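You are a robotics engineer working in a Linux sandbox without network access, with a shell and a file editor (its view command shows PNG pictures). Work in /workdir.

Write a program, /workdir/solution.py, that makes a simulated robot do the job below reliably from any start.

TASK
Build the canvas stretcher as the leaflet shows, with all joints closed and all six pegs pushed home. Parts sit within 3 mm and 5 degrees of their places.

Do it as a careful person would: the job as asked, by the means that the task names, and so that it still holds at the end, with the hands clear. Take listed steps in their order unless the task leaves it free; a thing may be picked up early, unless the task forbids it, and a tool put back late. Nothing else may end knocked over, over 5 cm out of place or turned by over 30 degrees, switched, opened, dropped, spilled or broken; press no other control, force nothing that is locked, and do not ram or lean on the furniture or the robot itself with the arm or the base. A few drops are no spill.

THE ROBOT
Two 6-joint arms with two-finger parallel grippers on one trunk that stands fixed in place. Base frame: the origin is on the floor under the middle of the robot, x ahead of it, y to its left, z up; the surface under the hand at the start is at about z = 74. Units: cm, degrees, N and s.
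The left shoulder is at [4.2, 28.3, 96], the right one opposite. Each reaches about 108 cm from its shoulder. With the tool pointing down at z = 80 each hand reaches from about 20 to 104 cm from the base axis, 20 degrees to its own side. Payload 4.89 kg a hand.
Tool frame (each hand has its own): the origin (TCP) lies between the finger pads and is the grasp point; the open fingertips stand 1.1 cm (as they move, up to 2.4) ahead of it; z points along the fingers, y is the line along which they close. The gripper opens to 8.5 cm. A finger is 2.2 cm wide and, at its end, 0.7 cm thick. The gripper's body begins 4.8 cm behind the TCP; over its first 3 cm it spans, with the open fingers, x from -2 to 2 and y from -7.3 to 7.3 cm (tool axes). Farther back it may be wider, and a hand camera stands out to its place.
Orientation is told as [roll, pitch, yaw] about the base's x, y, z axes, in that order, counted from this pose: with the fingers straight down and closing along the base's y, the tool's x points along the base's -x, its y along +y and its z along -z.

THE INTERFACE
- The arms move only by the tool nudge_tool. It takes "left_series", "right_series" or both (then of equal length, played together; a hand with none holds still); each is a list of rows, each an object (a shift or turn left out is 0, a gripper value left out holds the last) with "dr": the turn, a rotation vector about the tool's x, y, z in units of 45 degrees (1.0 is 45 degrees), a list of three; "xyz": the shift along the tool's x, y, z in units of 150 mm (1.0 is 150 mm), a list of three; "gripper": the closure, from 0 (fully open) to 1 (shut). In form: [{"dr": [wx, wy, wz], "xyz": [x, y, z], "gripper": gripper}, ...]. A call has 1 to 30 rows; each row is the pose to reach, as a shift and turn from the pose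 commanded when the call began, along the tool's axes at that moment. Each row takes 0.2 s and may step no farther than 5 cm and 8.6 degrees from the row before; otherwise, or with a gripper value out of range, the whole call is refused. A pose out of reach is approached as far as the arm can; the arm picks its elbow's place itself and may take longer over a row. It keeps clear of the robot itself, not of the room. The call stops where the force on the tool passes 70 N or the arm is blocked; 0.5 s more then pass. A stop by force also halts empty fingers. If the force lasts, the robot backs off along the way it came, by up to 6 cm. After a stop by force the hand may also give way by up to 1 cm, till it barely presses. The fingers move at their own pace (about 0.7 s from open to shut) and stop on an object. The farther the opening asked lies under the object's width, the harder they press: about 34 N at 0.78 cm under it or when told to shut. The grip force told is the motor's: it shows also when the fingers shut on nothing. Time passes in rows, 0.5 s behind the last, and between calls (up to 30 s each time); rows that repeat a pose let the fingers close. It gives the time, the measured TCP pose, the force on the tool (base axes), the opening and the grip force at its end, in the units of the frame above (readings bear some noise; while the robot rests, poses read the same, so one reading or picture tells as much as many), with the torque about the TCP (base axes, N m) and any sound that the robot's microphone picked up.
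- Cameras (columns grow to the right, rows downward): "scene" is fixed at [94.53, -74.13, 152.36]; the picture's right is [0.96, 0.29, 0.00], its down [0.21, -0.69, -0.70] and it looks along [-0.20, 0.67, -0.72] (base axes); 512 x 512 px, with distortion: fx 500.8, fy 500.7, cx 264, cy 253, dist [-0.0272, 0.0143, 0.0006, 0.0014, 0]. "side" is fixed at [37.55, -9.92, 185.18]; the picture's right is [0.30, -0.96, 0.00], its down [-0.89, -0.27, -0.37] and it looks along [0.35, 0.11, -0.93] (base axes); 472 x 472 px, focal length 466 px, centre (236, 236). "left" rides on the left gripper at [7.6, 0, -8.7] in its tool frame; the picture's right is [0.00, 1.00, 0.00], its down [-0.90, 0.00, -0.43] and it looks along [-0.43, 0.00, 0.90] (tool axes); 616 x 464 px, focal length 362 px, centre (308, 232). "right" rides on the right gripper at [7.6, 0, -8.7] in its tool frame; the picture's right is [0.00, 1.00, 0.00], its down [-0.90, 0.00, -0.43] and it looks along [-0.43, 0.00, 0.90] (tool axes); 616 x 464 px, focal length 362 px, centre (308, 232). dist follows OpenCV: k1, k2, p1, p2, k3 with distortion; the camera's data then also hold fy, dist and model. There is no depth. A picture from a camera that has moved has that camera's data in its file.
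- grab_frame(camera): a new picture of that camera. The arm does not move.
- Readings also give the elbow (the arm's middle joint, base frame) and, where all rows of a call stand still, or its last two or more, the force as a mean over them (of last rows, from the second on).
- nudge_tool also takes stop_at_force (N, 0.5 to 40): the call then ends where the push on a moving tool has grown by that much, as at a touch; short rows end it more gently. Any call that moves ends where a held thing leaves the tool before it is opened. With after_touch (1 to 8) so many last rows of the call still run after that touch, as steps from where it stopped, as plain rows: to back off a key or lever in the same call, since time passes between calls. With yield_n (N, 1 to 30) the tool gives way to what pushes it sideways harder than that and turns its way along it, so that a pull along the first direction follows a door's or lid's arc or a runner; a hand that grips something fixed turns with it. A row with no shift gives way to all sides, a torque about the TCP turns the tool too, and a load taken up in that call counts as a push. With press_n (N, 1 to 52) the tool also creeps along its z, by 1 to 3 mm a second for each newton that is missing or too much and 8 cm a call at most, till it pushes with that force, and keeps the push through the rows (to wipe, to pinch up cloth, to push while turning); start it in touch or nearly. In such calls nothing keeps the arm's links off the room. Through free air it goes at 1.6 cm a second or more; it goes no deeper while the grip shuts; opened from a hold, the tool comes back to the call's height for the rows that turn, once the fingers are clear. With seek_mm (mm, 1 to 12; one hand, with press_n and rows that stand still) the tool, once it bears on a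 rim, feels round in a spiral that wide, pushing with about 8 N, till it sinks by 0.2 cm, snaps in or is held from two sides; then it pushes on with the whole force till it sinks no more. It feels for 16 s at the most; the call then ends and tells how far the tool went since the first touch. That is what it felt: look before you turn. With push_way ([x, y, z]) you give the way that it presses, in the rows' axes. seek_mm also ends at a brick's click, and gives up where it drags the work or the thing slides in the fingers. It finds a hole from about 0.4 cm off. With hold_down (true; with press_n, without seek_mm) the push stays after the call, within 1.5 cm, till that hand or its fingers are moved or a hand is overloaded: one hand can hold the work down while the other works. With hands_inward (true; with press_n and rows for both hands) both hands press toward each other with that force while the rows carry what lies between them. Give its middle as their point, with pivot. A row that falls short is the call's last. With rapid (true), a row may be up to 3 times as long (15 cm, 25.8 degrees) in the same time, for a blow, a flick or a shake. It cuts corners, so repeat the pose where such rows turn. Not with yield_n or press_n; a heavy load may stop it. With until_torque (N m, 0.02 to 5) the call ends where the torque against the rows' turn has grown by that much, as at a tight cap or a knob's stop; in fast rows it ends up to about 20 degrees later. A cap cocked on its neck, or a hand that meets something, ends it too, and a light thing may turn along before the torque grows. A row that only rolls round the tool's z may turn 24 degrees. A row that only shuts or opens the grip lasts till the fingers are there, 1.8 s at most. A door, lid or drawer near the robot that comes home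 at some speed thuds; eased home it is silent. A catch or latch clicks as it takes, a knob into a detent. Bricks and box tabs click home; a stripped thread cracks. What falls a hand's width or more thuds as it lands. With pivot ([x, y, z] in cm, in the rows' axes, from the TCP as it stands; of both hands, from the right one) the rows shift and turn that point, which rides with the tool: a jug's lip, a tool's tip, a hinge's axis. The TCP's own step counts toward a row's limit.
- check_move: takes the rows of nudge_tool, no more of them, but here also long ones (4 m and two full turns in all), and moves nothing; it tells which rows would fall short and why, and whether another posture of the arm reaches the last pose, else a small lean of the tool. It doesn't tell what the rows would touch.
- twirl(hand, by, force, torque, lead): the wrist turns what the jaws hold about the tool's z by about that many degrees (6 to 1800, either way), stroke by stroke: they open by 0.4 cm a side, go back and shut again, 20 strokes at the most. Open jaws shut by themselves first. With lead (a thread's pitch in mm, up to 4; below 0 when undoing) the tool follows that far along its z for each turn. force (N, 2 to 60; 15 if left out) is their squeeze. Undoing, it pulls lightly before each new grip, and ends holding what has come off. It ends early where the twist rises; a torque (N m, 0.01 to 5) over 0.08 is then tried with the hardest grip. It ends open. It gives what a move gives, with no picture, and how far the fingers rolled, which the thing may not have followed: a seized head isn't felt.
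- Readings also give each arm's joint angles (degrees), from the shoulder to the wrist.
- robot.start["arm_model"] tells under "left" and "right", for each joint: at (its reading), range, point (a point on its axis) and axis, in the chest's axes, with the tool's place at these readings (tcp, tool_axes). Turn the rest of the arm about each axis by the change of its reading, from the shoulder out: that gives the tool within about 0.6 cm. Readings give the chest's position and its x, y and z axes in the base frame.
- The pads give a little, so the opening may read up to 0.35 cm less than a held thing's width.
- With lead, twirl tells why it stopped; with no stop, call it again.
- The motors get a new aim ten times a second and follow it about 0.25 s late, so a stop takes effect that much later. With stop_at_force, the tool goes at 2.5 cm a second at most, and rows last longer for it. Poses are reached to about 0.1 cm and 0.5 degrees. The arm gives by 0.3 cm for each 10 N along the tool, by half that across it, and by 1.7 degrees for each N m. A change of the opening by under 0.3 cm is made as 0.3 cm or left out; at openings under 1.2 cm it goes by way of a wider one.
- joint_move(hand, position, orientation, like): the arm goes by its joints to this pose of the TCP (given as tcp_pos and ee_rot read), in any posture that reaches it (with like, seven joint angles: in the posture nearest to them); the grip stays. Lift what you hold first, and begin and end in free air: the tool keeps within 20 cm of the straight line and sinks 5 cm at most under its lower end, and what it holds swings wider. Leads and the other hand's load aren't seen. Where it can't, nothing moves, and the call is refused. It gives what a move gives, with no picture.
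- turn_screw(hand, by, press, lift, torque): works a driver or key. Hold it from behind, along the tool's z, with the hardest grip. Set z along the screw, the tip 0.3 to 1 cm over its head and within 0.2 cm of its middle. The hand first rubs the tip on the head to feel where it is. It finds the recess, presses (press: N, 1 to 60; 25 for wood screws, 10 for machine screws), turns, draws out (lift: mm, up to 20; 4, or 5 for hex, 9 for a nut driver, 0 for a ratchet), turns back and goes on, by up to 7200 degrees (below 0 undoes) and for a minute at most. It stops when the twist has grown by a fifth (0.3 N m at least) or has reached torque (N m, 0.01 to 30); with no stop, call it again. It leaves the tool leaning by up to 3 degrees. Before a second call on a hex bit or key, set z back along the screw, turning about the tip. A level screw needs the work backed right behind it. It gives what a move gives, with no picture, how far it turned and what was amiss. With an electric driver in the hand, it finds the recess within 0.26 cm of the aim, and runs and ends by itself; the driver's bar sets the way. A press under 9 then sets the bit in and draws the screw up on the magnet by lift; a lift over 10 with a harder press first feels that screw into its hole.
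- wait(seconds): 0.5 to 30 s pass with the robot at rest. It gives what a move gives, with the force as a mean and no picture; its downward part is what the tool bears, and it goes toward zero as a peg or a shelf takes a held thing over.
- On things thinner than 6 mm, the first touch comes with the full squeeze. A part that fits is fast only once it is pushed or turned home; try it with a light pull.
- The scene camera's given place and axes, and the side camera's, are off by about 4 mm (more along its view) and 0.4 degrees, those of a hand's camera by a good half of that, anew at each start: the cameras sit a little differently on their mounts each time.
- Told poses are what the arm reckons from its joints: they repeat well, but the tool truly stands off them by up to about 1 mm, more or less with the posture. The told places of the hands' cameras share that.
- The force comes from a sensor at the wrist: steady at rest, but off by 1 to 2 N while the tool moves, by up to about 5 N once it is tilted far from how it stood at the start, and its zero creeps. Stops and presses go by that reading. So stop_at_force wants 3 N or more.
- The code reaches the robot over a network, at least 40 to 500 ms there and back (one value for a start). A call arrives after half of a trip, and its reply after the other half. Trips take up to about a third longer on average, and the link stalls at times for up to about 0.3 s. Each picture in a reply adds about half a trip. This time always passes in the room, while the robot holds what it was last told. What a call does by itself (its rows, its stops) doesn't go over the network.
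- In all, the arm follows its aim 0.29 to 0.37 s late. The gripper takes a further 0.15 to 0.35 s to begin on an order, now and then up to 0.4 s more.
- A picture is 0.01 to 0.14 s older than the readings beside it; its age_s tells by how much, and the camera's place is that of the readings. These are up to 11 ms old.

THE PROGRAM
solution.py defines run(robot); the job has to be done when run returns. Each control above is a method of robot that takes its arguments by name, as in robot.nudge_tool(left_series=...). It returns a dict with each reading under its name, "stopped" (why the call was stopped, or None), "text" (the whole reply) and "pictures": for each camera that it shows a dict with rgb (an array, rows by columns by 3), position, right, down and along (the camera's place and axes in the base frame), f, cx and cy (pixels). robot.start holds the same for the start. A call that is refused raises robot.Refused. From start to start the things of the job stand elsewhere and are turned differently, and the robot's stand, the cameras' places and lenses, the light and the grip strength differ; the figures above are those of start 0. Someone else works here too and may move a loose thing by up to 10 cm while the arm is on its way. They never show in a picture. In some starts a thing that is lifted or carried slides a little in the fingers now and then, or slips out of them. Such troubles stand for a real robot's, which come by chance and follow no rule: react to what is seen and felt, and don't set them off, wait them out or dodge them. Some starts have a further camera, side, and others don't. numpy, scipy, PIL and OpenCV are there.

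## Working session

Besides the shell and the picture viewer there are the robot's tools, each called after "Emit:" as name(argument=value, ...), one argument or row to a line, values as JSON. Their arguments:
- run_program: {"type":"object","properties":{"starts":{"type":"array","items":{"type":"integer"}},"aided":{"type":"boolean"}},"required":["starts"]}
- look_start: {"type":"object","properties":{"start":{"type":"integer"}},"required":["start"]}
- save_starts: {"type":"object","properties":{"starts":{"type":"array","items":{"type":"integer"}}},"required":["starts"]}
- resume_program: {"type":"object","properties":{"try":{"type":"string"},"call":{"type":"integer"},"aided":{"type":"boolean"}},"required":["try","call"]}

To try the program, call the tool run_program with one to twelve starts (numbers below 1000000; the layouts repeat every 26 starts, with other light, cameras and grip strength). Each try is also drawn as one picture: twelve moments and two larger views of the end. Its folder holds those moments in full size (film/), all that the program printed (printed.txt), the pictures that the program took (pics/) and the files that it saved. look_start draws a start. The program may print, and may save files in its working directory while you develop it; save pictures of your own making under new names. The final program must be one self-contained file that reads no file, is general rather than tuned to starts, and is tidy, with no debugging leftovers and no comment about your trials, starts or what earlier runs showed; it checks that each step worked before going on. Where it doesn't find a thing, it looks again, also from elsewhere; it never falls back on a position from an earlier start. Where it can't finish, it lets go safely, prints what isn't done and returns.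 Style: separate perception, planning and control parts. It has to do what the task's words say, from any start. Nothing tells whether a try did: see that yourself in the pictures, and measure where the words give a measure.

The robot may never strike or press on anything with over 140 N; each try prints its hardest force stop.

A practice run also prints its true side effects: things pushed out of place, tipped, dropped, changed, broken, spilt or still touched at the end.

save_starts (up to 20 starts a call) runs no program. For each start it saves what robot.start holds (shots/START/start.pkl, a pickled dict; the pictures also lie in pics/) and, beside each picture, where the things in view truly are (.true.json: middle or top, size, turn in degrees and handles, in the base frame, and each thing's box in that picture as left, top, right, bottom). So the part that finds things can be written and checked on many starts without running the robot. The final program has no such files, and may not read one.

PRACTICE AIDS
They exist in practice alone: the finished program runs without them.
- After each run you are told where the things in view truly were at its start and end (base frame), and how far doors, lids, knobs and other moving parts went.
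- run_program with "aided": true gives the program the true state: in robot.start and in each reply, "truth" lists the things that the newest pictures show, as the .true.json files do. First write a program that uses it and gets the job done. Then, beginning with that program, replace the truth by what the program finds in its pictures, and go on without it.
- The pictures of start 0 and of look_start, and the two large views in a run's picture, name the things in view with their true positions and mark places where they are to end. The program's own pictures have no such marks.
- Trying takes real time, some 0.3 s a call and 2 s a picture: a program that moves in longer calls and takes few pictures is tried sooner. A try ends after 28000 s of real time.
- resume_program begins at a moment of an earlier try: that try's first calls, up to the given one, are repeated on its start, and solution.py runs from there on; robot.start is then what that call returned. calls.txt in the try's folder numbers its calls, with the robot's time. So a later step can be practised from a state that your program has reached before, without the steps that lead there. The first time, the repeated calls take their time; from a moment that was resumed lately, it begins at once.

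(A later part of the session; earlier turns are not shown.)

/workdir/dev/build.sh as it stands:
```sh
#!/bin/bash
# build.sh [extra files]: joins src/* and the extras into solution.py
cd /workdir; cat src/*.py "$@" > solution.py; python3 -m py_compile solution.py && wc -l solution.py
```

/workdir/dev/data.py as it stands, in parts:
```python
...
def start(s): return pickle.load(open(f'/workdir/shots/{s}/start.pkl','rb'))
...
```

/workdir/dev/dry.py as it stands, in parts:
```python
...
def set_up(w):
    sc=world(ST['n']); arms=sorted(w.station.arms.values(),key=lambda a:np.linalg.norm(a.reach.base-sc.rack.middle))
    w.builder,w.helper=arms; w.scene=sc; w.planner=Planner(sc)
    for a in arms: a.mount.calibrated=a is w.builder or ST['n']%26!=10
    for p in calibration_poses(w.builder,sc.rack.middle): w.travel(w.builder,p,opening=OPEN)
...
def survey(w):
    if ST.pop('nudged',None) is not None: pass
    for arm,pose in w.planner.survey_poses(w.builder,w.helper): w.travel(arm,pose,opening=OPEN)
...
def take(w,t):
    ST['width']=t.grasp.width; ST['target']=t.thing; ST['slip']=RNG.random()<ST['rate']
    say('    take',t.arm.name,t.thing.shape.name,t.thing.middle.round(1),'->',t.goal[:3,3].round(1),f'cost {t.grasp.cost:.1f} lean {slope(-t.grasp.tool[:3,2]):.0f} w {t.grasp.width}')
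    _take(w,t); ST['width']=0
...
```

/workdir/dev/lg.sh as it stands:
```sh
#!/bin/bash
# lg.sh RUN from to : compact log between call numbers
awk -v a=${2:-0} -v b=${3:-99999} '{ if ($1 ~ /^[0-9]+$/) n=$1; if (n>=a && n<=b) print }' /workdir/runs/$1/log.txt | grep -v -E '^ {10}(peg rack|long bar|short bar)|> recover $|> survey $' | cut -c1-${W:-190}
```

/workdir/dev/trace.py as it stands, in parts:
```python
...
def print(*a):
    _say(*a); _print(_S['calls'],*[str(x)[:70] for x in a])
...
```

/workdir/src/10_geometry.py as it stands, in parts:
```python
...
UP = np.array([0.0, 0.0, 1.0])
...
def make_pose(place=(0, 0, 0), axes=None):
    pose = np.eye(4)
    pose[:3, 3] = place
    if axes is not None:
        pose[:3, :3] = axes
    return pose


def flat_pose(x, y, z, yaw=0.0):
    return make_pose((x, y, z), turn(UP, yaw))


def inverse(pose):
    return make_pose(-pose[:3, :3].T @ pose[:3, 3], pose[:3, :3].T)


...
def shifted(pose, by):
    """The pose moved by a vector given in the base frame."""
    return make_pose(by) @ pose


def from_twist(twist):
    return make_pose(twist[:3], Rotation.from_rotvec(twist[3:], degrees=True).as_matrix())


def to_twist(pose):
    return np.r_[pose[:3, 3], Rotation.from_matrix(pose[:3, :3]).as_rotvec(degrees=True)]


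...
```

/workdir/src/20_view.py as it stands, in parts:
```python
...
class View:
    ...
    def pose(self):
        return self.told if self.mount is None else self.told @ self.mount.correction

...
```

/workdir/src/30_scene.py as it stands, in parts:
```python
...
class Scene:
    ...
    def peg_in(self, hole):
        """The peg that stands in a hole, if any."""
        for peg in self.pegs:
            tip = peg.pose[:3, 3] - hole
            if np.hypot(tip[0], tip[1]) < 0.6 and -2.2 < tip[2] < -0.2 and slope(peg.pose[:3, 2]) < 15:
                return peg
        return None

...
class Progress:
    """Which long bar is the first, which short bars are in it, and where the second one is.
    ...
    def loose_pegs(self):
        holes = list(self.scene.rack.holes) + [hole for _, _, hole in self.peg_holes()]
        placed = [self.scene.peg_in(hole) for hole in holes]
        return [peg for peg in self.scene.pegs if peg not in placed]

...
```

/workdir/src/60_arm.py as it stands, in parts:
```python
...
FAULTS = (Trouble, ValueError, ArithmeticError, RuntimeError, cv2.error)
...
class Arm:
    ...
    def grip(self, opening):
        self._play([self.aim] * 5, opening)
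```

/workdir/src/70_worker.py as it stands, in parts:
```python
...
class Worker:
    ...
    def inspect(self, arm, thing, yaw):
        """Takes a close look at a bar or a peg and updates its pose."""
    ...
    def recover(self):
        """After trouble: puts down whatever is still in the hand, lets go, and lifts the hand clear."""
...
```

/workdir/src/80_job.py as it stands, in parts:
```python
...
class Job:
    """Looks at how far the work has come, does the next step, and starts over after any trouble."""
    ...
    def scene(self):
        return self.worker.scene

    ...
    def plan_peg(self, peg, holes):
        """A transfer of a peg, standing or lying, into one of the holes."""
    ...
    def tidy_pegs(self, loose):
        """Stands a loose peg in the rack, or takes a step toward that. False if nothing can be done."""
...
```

View /workdir/runs/025_start112/film.png

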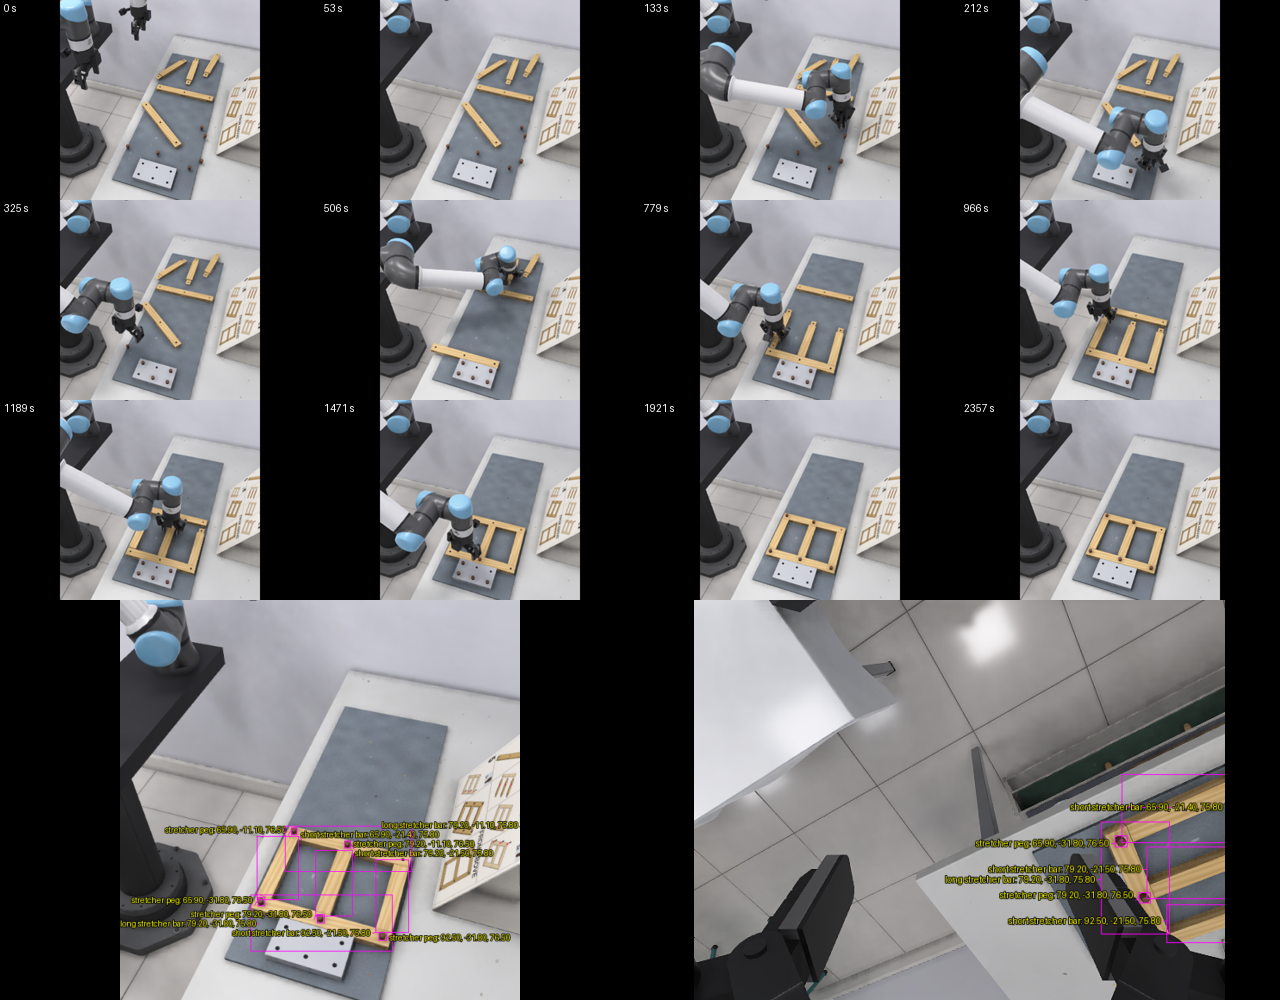

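```bash
cd /workdir; cat dev/sv.py; python dev/sv.py a runs/025_start112 0.7 33 34 35 36 39 42; sed -n 88,125p runs/025_start112/calls.txt | cut -c1-220
```

```text
import sys,pickle,cv2,numpy as np
# usage: sv.py out run scale names...
out,run,sc=sys.argv[1],sys.argv[2],float(sys.argv[3])
ims=[]
for n in sys.argv[4:]:
    rotate=n.endswith('r'); n=n.rstrip('r')
    im=pickle.load(open(f'{run}/snap_{n}.pkl','rb'))['pic']['rgb']
    if rotate: im=im[::-1,::-1]
    ims.append(cv2.resize(im,None,fx=sc,fy=sc,interpolation=cv2.INTER_CUBIC))
c=2 if len(ims)>1 else 1
if len(ims)>4:c=3
while len(ims)%c: ims.append(ims[0]*0)
cv2.imwrite(f'view/{out}.png',np.vstack([np.hstack(ims[i:i+c]) for i in range(0,len(ims),c)])[:,:,::-1])
88 168.2 s nudge_tool
89 169.4 s nudge_tool
90 171.5 s nudge_tool
91 173.0 s nudge_tool
92 174.5 s nudge_tool
93 174.6 s grab_frame
94 176.6 s nudge_tool
95 177.7 s nudge_tool
96 178.8 s nudge_tool
97 179.9 s nudge_tool
98 181.0 s nudge_tool
99 186.3 s nudge_tool
100 188.7 s nudge_tool
101 190.4 s nudge_tool
102 192.3 s nudge_tool
103 192.4 s grab_frame
104 199.2 s nudge_tool
105 201.0 s nudge_tool
106 201.1 s grab_frame
107 203.2 s nudge_tool
108 204.3 s nudge_tool
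109 205.4 s nudge_tool
110 206.5 s nudge_tool
111 207.6 s nudge_tool
112 208.7 s nudge_tool
113 211.6 s nudge_tool
114 212.7 s nudge_tool
115 213.8 s nudge_tool
116 214.9 s nudge_tool
117 216.0 s nudge_tool
118 218.3 s nudge_tool
119 219.8 s nudge_tool
120 221.7 s nudge_tool
121 221.8 s grab_frame
122 223.9 s nudge_tool
123 225.0 s nudge_tool
124 226.1 s nudge_tool
125 227.2 s nudge_tool
```

View /workdir/view/a.png

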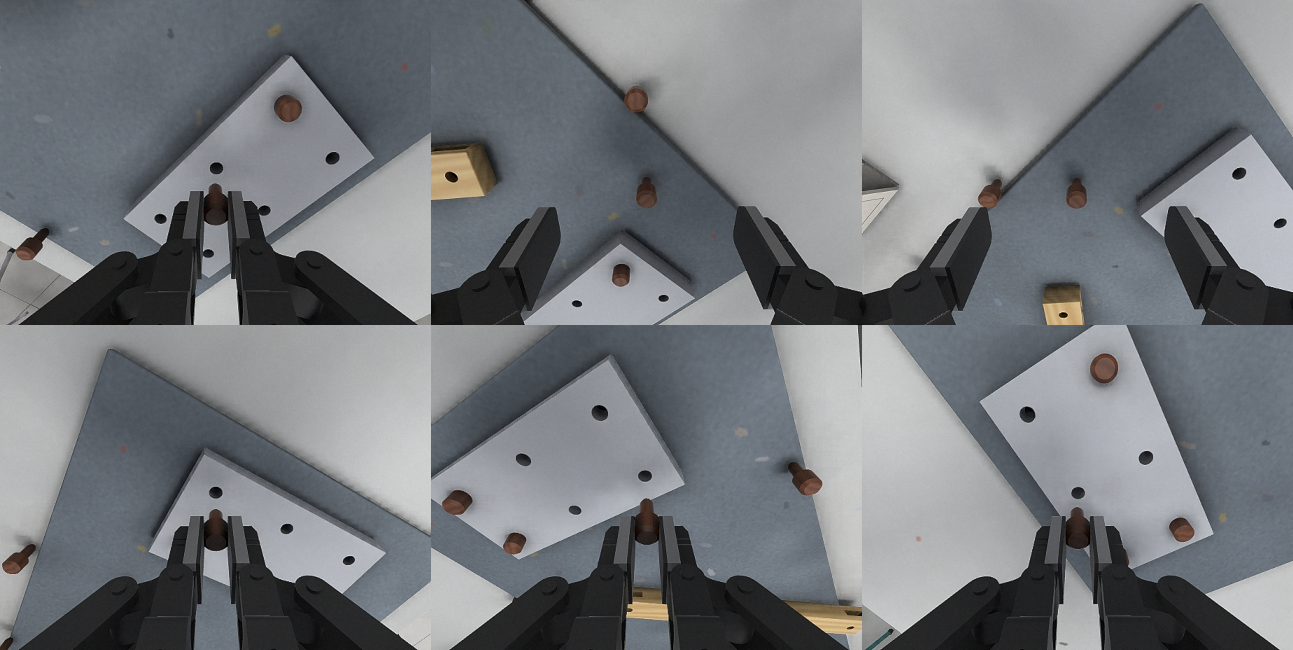

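```bash
cd /workdir; cat > solution.py <<'E'
def run(robot):
    print(robot.start['text'][:1500])
    r=robot.grab_frame(camera='right')
    print([(t['name'][10:],t['centre'],t['tilt']) for t in r['truth'] if 'peg' in t['name']])
    r=robot.grab_frame(camera='scene')
    print([(t['name'][10:],t['centre'],t['tilt']) for t in r['truth'] if 'peg' in t['name']])
E
```

```text
(no output)
```

Emit:
resume_program(
  try="025_start112",
  call=99,
  aided=true,
)

```text
start 112: the program ran to its end; ended at 187 s after 2 calls; force stops 0; side effects: stretcher peg is still touched; picture: runs/026_start112/film.png
truly, at the start (base frame, cm): long stretcher bar middle [73.2, -12.8, 75.8], turned 50.0 degrees; short stretcher bar middle [67.2, 27.0, 75.8], turned -119.0 degrees; short stretcher bar middle [79.0, 29.0, 75.8], turned -90.0 degrees; short stretcher bar middle [88.5, 37.9, 75.8], turned -99.0 degrees; stretcher peg middle [91.8, -31.6, 76.3], turned 38.0 degrees; stretcher peg middle [92.4, -10.0, 76.3], turned 124.0 degrees; stretcher peg middle [94.8, -14.2, 76.3], turned -64.0 degrees; stretcher peg middle [63.9, -29.9, 76.3], turned -15.0 degrees; stretcher peg middle [95.9, -26.7, 75.4], turned -73.0 degrees; stretcher peg middle [77.3, -28.9, 76.3], turned 126.0 degrees; long stretcher bar middle [79.0, 10.0, 75.8], turned -90.0 degrees; stretcher work board middle [79.0, -1.0, 75.3], turned -90.0 degrees
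truly, at the end (base frame, cm): long stretcher bar middle [73.2, -12.8, 75.8], turned 50.0 degrees; short stretcher bar middle [67.2, 27.0, 75.8], turned -119.0 degrees; short stretcher bar middle [79.0, 29.0, 75.8], turned -90.0 degrees; short stretcher bar middle [88.5, 37.9, 75.8], turned -99.0 degrees; stretcher peg middle [91.8, -31.6, 76.3], turned 38.0 degrees; stretcher peg middle [85.0, -35.5, 76.4], turned 113.0 degrees; stretcher peg middle [94.8, -14.2, 76.3], turned -64.0 degrees; stretcher peg middle [63.9, -29.9, 76.3], turned -15.0 degrees; stretcher peg middle [95.9, -26.7, 75.4], turned -73.0 degrees; stretcher peg middle [79.0, -35.5, 76.8], turned 126.0 degrees; long stretcher bar middle [79.0, 10.0, 75.8], turned -90.0 degrees; stretcher work board middle [79.0, -1.0, 75.3], turned -90.0 degrees
time: 186.3
left_tcp_pos: [37.0, 40.01, 110.09]
left_ee_rot: [0.2, 0.2, 22.1]
left_force: [0.5, 0.1, 0.3]
left_moment: [0.0, 0.07, 0.02]
left_width: 8.51
left_grip_force: 0.0
left_joint angles: [-21.8, -29.7, 0.0, 117.6, 87.7, 90.2, 0.3]
left_elbow: [-13.3, 33.61, 132.89]
right_tcp_pos: [78.99, -35.57, 79.62]
right_ee_rot: [-0.2, 1.0, -135.6]
right_force: [0.0, 0.4, 0.3]
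right_moment: [0.0, 0.03, -0.01]
right_width: 1.41
right_grip_force: 40.5
right_joint angles: [-5.8, 44.4, 0.0, 80.8, 125.7, 89.1, 129.8]
right_elbow: [35.7, -44.32, 126.41]
right joints allow a turn about the tool's z of: [40.0, -300.0]
chest position: [0.02, 0.01, 96.01]
chest axes: [[1.0, 0.0, 0.0], [0.0, 1.0, 0.0], [0.0, 0.0, 1.0]]
[('peg', [91.8, -31.6, 76.3], 0), ('peg', [85.0, -35.5, 76.4], 0), ('peg', [94.8, -14.2, 76.3], 0), ('peg', [63.9, -29.9, 76.3], 0), ('peg', [95.9, -26.7, 75.4], 0), ('peg', [79.0, -35.5, 76.8], 2)]
[('peg', [91.8, -31.6, 76.3], 0), ('peg', [85.0, -35.5, 76.4], 0), ('peg', [94.8, -14.2, 76.3], 0), ('peg', [63.9, -29.9, 76.3], 0), ('peg', [95.9, -26.7, 75.4], 0), ('peg', [79.0, -35.5, 76.8], 2)]
```

Emit:
resume_program(
  try="025_start112",
  call=100,
  aided=true,
)

```text
start 112: the program ran to its end; ended at 189 s after 2 calls; force stops 0; side effects: stretcher peg on the floor; picture: runs/027_start112/film.png
truly, at the start (base frame, cm): long stretcher bar middle [73.2, -12.8, 75.8], turned 50.0 degrees; short stretcher bar middle [67.2, 27.0, 75.8], turned -119.0 degrees; short stretcher bar middle [79.0, 29.0, 75.8], turned -90.0 degrees; short stretcher bar middle [88.5, 37.9, 75.8], turned -99.0 degrees; stretcher peg middle [91.8, -31.6, 76.3], turned 38.0 degrees; stretcher peg middle [92.4, -10.0, 76.3], turned 124.0 degrees; stretcher peg middle [94.8, -14.2, 76.3], turned -64.0 degrees; stretcher peg middle [63.9, -29.9, 76.3], turned -15.0 degrees; stretcher peg middle [95.9, -26.7, 75.4], turned -73.0 degrees; stretcher peg middle [77.3, -28.9, 76.3], turned 126.0 degrees; long stretcher bar middle [79.0, 10.0, 75.8], turned -90.0 degrees; stretcher work board middle [79.0, -1.0, 75.3], turned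 -90.0 degrees
truly, at the end (base frame, cm): long stretcher bar middle [73.2, -12.8, 75.8], turned 50.0 degrees; short stretcher bar middle [67.2, 27.0, 75.8], turned -119.0 degrees; short stretcher bar middle [79.0, 29.0, 75.8], turned -90.0 degrees; short stretcher bar middle [88.5, 37.9, 75.8], turned -99.0 degrees; stretcher peg middle [91.8, -31.6, 76.3], turned 38.0 degrees; stretcher peg middle [85.0, -35.5, 76.4], turned 113.0 degrees; stretcher peg middle [94.8, -14.2, 76.3], turned -64.0 degrees; stretcher peg middle [63.9, -29.9, 76.3], turned -15.0 degrees; stretcher peg middle [95.9, -26.7, 75.4], turned -73.0 degrees; long stretcher bar middle [79.0, 10.0, 75.8], turned -90.0 degrees; stretcher work board middle [79.0, -1.0, 75.3], turned -90.0 degrees
time: 188.7
left_tcp_pos: [37.01, 40.0, 110.09]
left_ee_rot: [0.2, 0.2, 22.1]
left_force: [-0.1, 0.1, 0.4]
left_mean force: [0.22, -0.09, 0.28]
left_moment: [-0.01, -0.01, 0.02]
left_width: 8.51
left_grip_force: 0.0
left_joint angles: [-21.8, -29.7, 0.0, 117.6, 87.7, 90.2, 0.3]
left_elbow: [-13.31, 33.49, 132.89]
right_tcp_pos: [79.03, -35.58, 79.57]
right_ee_rot: [-0.2, 1.0, -135.6]
right_force: [0.3, 0.3, 0.1]
right_mean force: [0.28, 0.53, 1.29]
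right_moment: [-0.02, 0.07, -0.01]
right_width: 3.03
right_grip_force: 0.0
right_joint angles: [-5.8, 44.5, 0.0, 80.7, 125.7, 89.1, 129.8]
right_elbow: [35.71, -44.3, 126.31]
right joints allow a turn about the tool's z of: [40.0, -300.0]
chest position: [0.03, -0.0, 96.01]
chest axes: [[1.0, 0.0, -0.0001], [0.0, 1.0, 0.0001], [0.0001, -0.0001, 1.0]]
heard: thud, thud, thud, thud
[('peg', [91.8, -31.6, 76.3], 0), ('peg', [85.0, -35.5, 76.4], 0), ('peg', [94.8, -14.2, 76.3], 0), ('peg', [63.9, -29.9, 76.3], 0), ('peg', [95.9, -26.7, 75.4], 0)]
[('peg', [91.8, -31.6, 76.3], 0), ('peg', [85.0, -35.5, 76.4], 0), ('peg', [94.8, -14.2, 76.3], 0), ('peg', [63.9, -29.9, 76.3], 0), ('peg', [95.9, -26.7, 75.4], 0)]
```

Emit:
resume_program(
  try="025_start112",
  call=101,
  aided=true,
)

```text
start 112: the program ran to its end; ended at 191 s after 2 calls; force stops 0; side effects: stretcher peg on the floor; picture: runs/028_start112/film.png
truly, at the start (base frame, cm): long stretcher bar middle [73.2, -12.8, 75.8], turned 50.0 degrees; short stretcher bar middle [67.2, 27.0, 75.8], turned -119.0 degrees; short stretcher bar middle [79.0, 29.0, 75.8], turned -90.0 degrees; short stretcher bar middle [88.5, 37.9, 75.8], turned -99.0 degrees; stretcher peg middle [91.8, -31.6, 76.3], turned 38.0 degrees; stretcher peg middle [92.4, -10.0, 76.3], turned 124.0 degrees; stretcher peg middle [94.8, -14.2, 76.3], turned -64.0 degrees; stretcher peg middle [63.9, -29.9, 76.3], turned -15.0 degrees; stretcher peg middle [95.9, -26.7, 75.4], turned -73.0 degrees; stretcher peg middle [77.3, -28.9, 76.3], turned 126.0 degrees; long stretcher bar middle [79.0, 10.0, 75.8], turned -90.0 degrees; stretcher work board middle [79.0, -1.0, 75.3], turned -90.0 degrees
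truly, at the end (base frame, cm): long stretcher bar middle [73.2, -12.8, 75.8], turned 50.0 degrees; short stretcher bar middle [67.2, 27.0, 75.8], turned -119.0 degrees; short stretcher bar middle [79.0, 29.0, 75.8], turned -90.0 degrees; short stretcher bar middle [88.5, 37.9, 75.8], turned -99.0 degrees; stretcher peg middle [91.8, -31.6, 76.3], turned 38.0 degrees; stretcher peg middle [85.0, -35.5, 76.4], turned 113.0 degrees; stretcher peg middle [94.8, -14.2, 76.3], turned -64.0 degrees; stretcher peg middle [63.9, -29.9, 76.3], turned -15.0 degrees; stretcher peg middle [95.9, -26.7, 75.4], turned -73.0 degrees; long stretcher bar middle [79.0, 10.0, 75.8], turned -90.0 degrees; stretcher work board middle [79.0, -1.0, 75.3], turned -90.0 degrees
time: 190.4
left_tcp_pos: [37.0, 40.01, 110.09]
left_ee_rot: [0.2, 0.2, 22.1]
left_force: [0.1, 0.1, 0.3]
left_moment: [0.0, 0.01, 0.02]
left_width: 8.51
left_grip_force: 0.0
left_joint angles: [-21.8, -29.7, 0.0, 117.6, 87.7, 90.2, 0.3]
left_elbow: [-13.3, 33.61, 132.89]
right_tcp_pos: [79.01, -35.6, 82.1]
right_ee_rot: [-0.2, 1.0, -135.6]
right_force: [-0.2, 0.1, -0.3]
right_moment: [0.04, 0.01, -0.01]
right_width: 3.03
right_grip_force: 0.1
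right_joint angles: [-5.8, 42.5, 0.0, 80.0, 123.0, 89.1, 129.8]
right_elbow: [34.7, -44.22, 127.31]
right joints allow a turn about the tool's z of: [40.0, -300.0]
chest position: [0.02, 0.01, 96.01]
chest axes: [[1.0, 0.0, 0.0], [0.0, 1.0, 0.0], [0.0, 0.0, 1.0]]
[('peg', [91.8, -31.6, 76.3], 0), ('peg', [85.0, -35.5, 76.4], 0), ('peg', [94.8, -14.2, 76.3], 0), ('peg', [63.9, -29.9, 76.3], 0), ('peg', [95.9, -26.7, 75.4], 0)]
[('peg', [91.8, -31.6, 76.3], 0), ('peg', [85.0, -35.5, 76.4], 0), ('peg', [94.8, -14.2, 76.3], 0), ('peg', [63.9, -29.9, 76.3], 0), ('peg', [95.9, -26.7, 75.4], 0)]
```

```bash
cd /workdir; cat > /tmp/base_x.py <<'E'
def T(robot,tag,r=None):
    if r: print(tag,r['time'],r['right_tcp_pos'],r['right_ee_rot'],r['right_width'],r['right_force'],r.get('right_mean force'),r.get('heard'),r['stopped'])
    r=robot.grab_frame(camera='right')
    print('   ',[(t['centre'],t['tilt']) for t in r['truth'] if 'peg' in t['name'] and abs(t['centre'][0]-79)<5])
def G(w,n=5,z=0): return [{'xyz':[0,0,z/15],'gripper':1-w/8.5}]*n
E
cat /tmp/base_x.py > solution.py; cat >> solution.py <<'E'
def run(robot):
    T(robot,'open',robot.nudge_tool(right_series=G(3.0)))
E
```

```text
(no output)
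```

Emit:
resume_program(
  try="025_start112",
  call=99,
  aided=true,
)

```text
start 112: the program ran to its end; ended at 189 s after 2 calls; force stops 0; side effects: stretcher peg on the floor; picture: runs/029_start112/film.png
truly, at the start (base frame, cm): long stretcher bar middle [73.2, -12.8, 75.8], turned 50.0 degrees; short stretcher bar middle [67.2, 27.0, 75.8], turned -119.0 degrees; short stretcher bar middle [79.0, 29.0, 75.8], turned -90.0 degrees; short stretcher bar middle [88.5, 37.9, 75.8], turned -99.0 degrees; stretcher peg middle [91.8, -31.6, 76.3], turned 38.0 degrees; stretcher peg middle [92.4, -10.0, 76.3], turned 124.0 degrees; stretcher peg middle [94.8, -14.2, 76.3], turned -64.0 degrees; stretcher peg middle [63.9, -29.9, 76.3], turned -15.0 degrees; stretcher peg middle [95.9, -26.7, 75.4], turned -73.0 degrees; stretcher peg middle [77.3, -28.9, 76.3], turned 126.0 degrees; long stretcher bar middle [79.0, 10.0, 75.8], turned -90.0 degrees; stretcher work board middle [79.0, -1.0, 75.3], turned -90.0 degrees
truly, at the end (base frame, cm): long stretcher bar middle [73.2, -12.8, 75.8], turned 50.0 degrees; short stretcher bar middle [67.2, 27.0, 75.8], turned -119.0 degrees; short stretcher bar middle [79.0, 29.0, 75.8], turned -90.0 degrees; short stretcher bar middle [88.5, 37.9, 75.8], turned -99.0 degrees; stretcher peg middle [91.8, -31.6, 76.3], turned 38.0 degrees; stretcher peg middle [85.0, -35.5, 76.4], turned 113.0 degrees; stretcher peg middle [94.8, -14.2, 76.3], turned -64.0 degrees; stretcher peg middle [63.9, -29.9, 76.3], turned -15.0 degrees; stretcher peg middle [95.9, -26.7, 75.4], turned -73.0 degrees; long stretcher bar middle [79.0, 10.0, 75.8], turned -90.0 degrees; stretcher work board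 middle [79.0, -1.0, 75.3], turned -90.0 degrees
open 188.7 [79.04, -35.59, 79.55] [-0.2, 1.0, -135.6] 3.03 [0.2, 0.4, 0.0] [0.28, 0.53, 1.29] thud, thud, thud, thud None
    []
```

```bash
cd /workdir; cat /tmp/base_x.py > solution.py; cat >> solution.py <<'E'
def run(robot):
    T(robot,'wait',robot.wait(seconds=1.3))
    T(robot,'open',robot.nudge_tool(right_series=G(1.35)))
    T(robot,'open',robot.nudge_tool(right_series=G(1.7)))
    T(robot,'open',robot.nudge_tool(right_series=G(3.0)))
E
```

```text
(no output)
```

Emit:
resume_program(
  try="025_start112",
  call=99,
  aided=true,
)

```text
start 112: the program ran to its end; ended at 195 s after 8 calls; force stops 0; side effects: none; picture: runs/030_start112/film.png
truly, at the start (base frame, cm): long stretcher bar middle [73.2, -12.8, 75.8], turned 50.0 degrees; short stretcher bar middle [67.2, 27.0, 75.8], turned -119.0 degrees; short stretcher bar middle [79.0, 29.0, 75.8], turned -90.0 degrees; short stretcher bar middle [88.5, 37.9, 75.8], turned -99.0 degrees; stretcher peg middle [91.8, -31.6, 76.3], turned 38.0 degrees; stretcher peg middle [92.4, -10.0, 76.3], turned 124.0 degrees; stretcher peg middle [94.8, -14.2, 76.3], turned -64.0 degrees; stretcher peg middle [63.9, -29.9, 76.3], turned -15.0 degrees; stretcher peg middle [95.9, -26.7, 75.4], turned -73.0 degrees; stretcher peg middle [77.3, -28.9, 76.3], turned 126.0 degrees; long stretcher bar middle [79.0, 10.0, 75.8], turned -90.0 degrees; stretcher work board middle [79.0, -1.0, 75.3], turned -90.0 degrees
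truly, at the end (base frame, cm): long stretcher bar middle [73.2, -12.8, 75.8], turned 50.0 degrees; short stretcher bar middle [67.2, 27.0, 75.8], turned -119.0 degrees; short stretcher bar middle [79.0, 29.0, 75.8], turned -90.0 degrees; short stretcher bar middle [88.5, 37.9, 75.8], turned -99.0 degrees; stretcher peg middle [91.8, -31.6, 76.3], turned 38.0 degrees; stretcher peg middle [85.0, -35.5, 76.4], turned 113.0 degrees; stretcher peg middle [94.8, -14.2, 76.3], turned -64.0 degrees; stretcher peg middle [63.9, -29.9, 76.3], turned -15.0 degrees; stretcher peg middle [95.9, -26.7, 75.4], turned -73.0 degrees; stretcher peg middle [79.1, -35.5, 76.4], turned 133.0 degrees; long stretcher bar middle [79.0, 10.0, 75.8], turned -90.0 degrees; stretcher work board middle [79.0, -1.0, 75.3], turned -90.0 degrees
wait 188.3 [78.99, -35.57, 79.63] [-0.2, 1.0, -135.6] 1.41 [0.0, 0.6, 0.1] [-0.04, 0.4, 0.19] None None
    [([79.0, -35.5, 76.8], 2)]
open 190.2 [78.99, -35.57, 79.63] [-0.2, 1.0, -135.6] 1.37 [-0.1, 0.6, 0.2] [-0.06, 0.39, 0.24] None None
    [([79.1, -35.5, 76.4], 0)]
open 192.0 [78.99, -35.57, 79.63] [-0.2, 1.0, -135.6] 1.63 [0.1, 0.4, 0.3] [-0.05, 0.38, 0.24] None None
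    [([79.1, -35.5, 76.4], 0)]
open 194.3 [78.99, -35.57, 79.63] [-0.2, 1.0, -135.6] 3.03 [0.0, 0.4, 0.2] [-0.05, 0.36, 0.31] None None
    [([79.1, -35.5, 76.4], 0)]
```

```bash
cd /workdir; cat /tmp/base_x.py > solution.py; cat >> solution.py <<'E'
def run(robot):
    robot.wait(seconds=1.3)
    T(robot,'open',robot.nudge_tool(right_series=G(3.0)))
E
```

```text
(no output)
```

Emit:
resume_program(
  try="025_start112",
  call=99,
  aided=true,
)

```text
start 112: the program ran to its end; ended at 191 s after 3 calls; force stops 0; side effects: none; picture: runs/031_start112/film.png
truly, at the start (base frame, cm): long stretcher bar middle [73.2, -12.8, 75.8], turned 50.0 degrees; short stretcher bar middle [67.2, 27.0, 75.8], turned -119.0 degrees; short stretcher bar middle [79.0, 29.0, 75.8], turned -90.0 degrees; short stretcher bar middle [88.5, 37.9, 75.8], turned -99.0 degrees; stretcher peg middle [91.8, -31.6, 76.3], turned 38.0 degrees; stretcher peg middle [92.4, -10.0, 76.3], turned 124.0 degrees; stretcher peg middle [94.8, -14.2, 76.3], turned -64.0 degrees; stretcher peg middle [63.9, -29.9, 76.3], turned -15.0 degrees; stretcher peg middle [95.9, -26.7, 75.4], turned -73.0 degrees; stretcher peg middle [77.3, -28.9, 76.3], turned 126.0 degrees; long stretcher bar middle [79.0, 10.0, 75.8], turned -90.0 degrees; stretcher work board middle [79.0, -1.0, 75.3], turned -90.0 degrees
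truly, at the end (base frame, cm): long stretcher bar middle [73.2, -12.8, 75.8], turned 50.0 degrees; short stretcher bar middle [67.2, 27.0, 75.8], turned -119.0 degrees; short stretcher bar middle [79.0, 29.0, 75.8], turned -90.0 degrees; short stretcher bar middle [88.5, 37.9, 75.8], turned -99.0 degrees; stretcher peg middle [91.8, -31.6, 76.3], turned 38.0 degrees; stretcher peg middle [85.0, -35.5, 76.4], turned 113.0 degrees; stretcher peg middle [94.8, -14.2, 76.3], turned -64.0 degrees; stretcher peg middle [63.9, -29.9, 76.3], turned -15.0 degrees; stretcher peg middle [95.9, -26.7, 75.4], turned -73.0 degrees; stretcher peg middle [79.0, -35.5, 76.4], turned 133.0 degrees; long stretcher bar middle [79.0, 10.0, 75.8], turned -90.0 degrees; stretcher work board middle [79.0, -1.0, 75.3], turned -90.0 degrees
open 190.4 [78.99, -35.57, 79.63] [-0.2, 1.0, -135.6] 3.03 [0.1, -0.1, 0.4] [-0.05, 0.39, 0.23] None None
    [([79.0, -35.5, 76.4], 0)]
```

```bash
cd /workdir; tail -qn1 runs/025_*/log.txt; W=200 dev/lg.sh 025_start109 480 560; grep -c . runs/025_start109/log.txt; grep -h -i "thud\|click" runs/025_*/log.txt | head
```

```text
 782 real time 1433 pictures 131 {'pic': 82, 'move': 1287} cpu 59 MB 235
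 827 real time 1417 pictures 156 {'pic': 86, 'move': 1245} cpu 82 MB 236
 698 real time 1202 pictures 107 {'pic': 61, 'move': 1093} cpu 41 MB 235
 724 real time 1280 pictures 112 {'pic': 66, 'move': 1166} cpu 41 MB 236
 734 real time 1326 pictures 119 {'pic': 82, 'move': 1189} cpu 49 MB 236
1198 real time 1998 pictures 253 {'pic': 134, 'move': 1689} cpu 169 MB 234
 726 real time 1466 pictures 112 {'pic': 93, 'move': 1328} cpu 42 MB 236
 888 real time 1640 pictures 158 {'pic': 105, 'move': 1449} cpu 82 MB 235
 724 real time 1255 pictures 118 {'pic': 65, 'move': 1137} cpu 49 MB 235
 483   < line_up #81 [ 0.01   0.001  0.     0.     0.    -0.021]
 486   · right {'stop_at_force': 6}  dF [0.6 4.8 0.2] miss [-0.035  0.256 -0.01 ] w 3.38 
 493   < review #83 A [-0.17 1.76 75.80 yaw -0.08] rack [79.05 -43.17 76.60 yaw 0.14] gaps {0: 0.01, 1: 0.018, -1: 0.033} tips [0.0, -0.13, -0.08] B [[-0.08, -0.08, -0.08], [0.06, 0.02, -0.02]]
 493 > set_peg long bar[ 78.867 -36.915  76.7  ]
 495   < inspect #84 right peg [[ 79.06 -40.51  76.4 ] axis [-0.  0.  1.]] 
 503   < take #84 right w 1.41 open 3.0 cost 3.1 at [ 79.09 -40.55  79.29] yaw -105 lean 0 F [ 0.   0.4 -0.6]
 506   held peg #85 tip moved [-0.053 -0.013  0.003] axis [ 0.016 -0.     0.   ]
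 514 > press_peg ('first', 0)
 521   · right {'stop_at_force': 5} stopped in row 18 (rig dF [-0.8 -0.2  1.1] miss [0.034 0.055 0.69 ] w 0.0 
 521   > press 48 at [ 78.91 -36.81  80.32]
 522     · right {'press_n': 48}  dF [-14.2   0.5  47.6] miss [ 0.01 -0.02 -0.09] w 0.0 
 522   < press #85 [ 78.92 -36.83  80.23] F [-15.    0.9  48.4]
 523 > set_peg long bar[ 65.576 -36.857  76.7  ]
 525   < inspect #86 right peg [[ 72.99 -40.55  76.4 ] axis [0. 0. 1.]] 
 533   < take #86 right w 1.37 open 3.0 cost 3.1 at [ 72.98 -40.58  79.23] yaw -105 lean 0 F [0.4 0.8 0.4]
 536   held peg #87 tip moved [-0.043 -0.013  0.005] axis [ 0.014 -0.     0.   ]
 544 > press_peg ('first', -1)
 548   · right {'stop_at_force': 5} stopped in row 17 (rig dF [0.2 0.3 0.8] miss [-0.006  0.044  0.67 ] w 0.0 
 548   > press 48 at [ 65.57 -36.88  80.3 ]
 549     · right {'press_n': 48}  dF [-12.3  -0.1  48.6] miss [ 0.02  0.   -0.06] w 0.0 
 549   < press #87 [ 65.59 -36.88  80.24] F [-12.2   0.7  49. ]
 550 > set_peg long bar[ 92.176 -36.872  76.7  ]
 552   < inspect #88 right peg [[ 85.09 -40.57  76.4 ] axis [-0.  0.  1.]] 
167
```

```bash
cd /workdir; cat > /tmp/mc.py <<'E'

def run(robot):
    import time
    job=Job(robot); w=job.worker; w.set_up(); w.survey()
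    for _ in range(12):
        try:
            if not job.tidy_pegs(Progress(w.scene).loose_pegs()): break
        except FAULTS: w.recover(); w.survey()
    arm=w.builder; rng=np.random.default_rng(int(arm.pose[0,3]*1000)); n={}; t0=time.time(); ev=[]
    for hole in w.scene.rack.holes:
        peg=w.scene.peg_in(hole)
        if peg is None: continue
        t1=time.time()
        try:
            w.inspect(arm,peg,0)
            tr=job.plan_peg(peg,[hole]); w.take(tr); w.load=None; arm.grip(3.0)
            base=arm.pose; arm.aim=base; yaw=0
            while time.time()-t1<330:
                m=rng.choice(['A','A','B'])
                tip=make_pose(hole-0.8*UP)
                yaw=np.clip(yaw+rng.uniform(-8,8),-30,30)
                g=tip@flat_pose(0,0,0,yaw)@inverse(tip)@base
                off=tip@from_twist(np.r_[rng.uniform(-.05,.05,2),0,rng.uniform(-1.5,1.5,2),0])@inverse(tip)@g
                up=shifted(off,0.4*UP)
                seq=[(g,3.0),(g,3.0),(g,0.2),(g,0.2),(up,0.2),(up,0.2),(up,0.2)]
                if m=='A': seq+=[(up,3.0),(up,3.0)]
                else:
                    dn=shifted(off,-0.04*UP); seq+=[(dn,0.2),(dn,0.2),(dn,0.2),(dn,3.0),(dn,3.0)]
                rows=[]
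                for p,o in seq:
                    t=to_twist(inverse(arm.aim)@p); rows.append({'xyz':(t[:3]/15).tolist(),'dr':(t[3:]/45).tolist(),'gripper':1-o/8.5})
                r=robot.nudge_tool(**{arm.name+'_series':rows}); w.station.readings=r; arm.aim=seq[-1][0]
                n[m]=n.get(m,0)+1
                if r.get('heard') or r['stopped'] or n[m]%15==0:
                    arm.aim=arm.pose
                    arm.grip(0.2); ok=abs(arm.opening-1.4)<0.15; arm.grip(3.0)
                    if r.get('heard') or r['stopped'] or not ok: ev.append((str(m),n[m],r.get('heard'),r['stopped'] and r['stopped'][:40],ok))
                    if not ok: break
        except FAULTS as e:
            ev.append(str(e)[:30]); w.recover()
    print({str(k):v for k,v in n.items()},ev)
E
dev/build.sh /tmp/mc.py
```

```text
2405 solution.py
```

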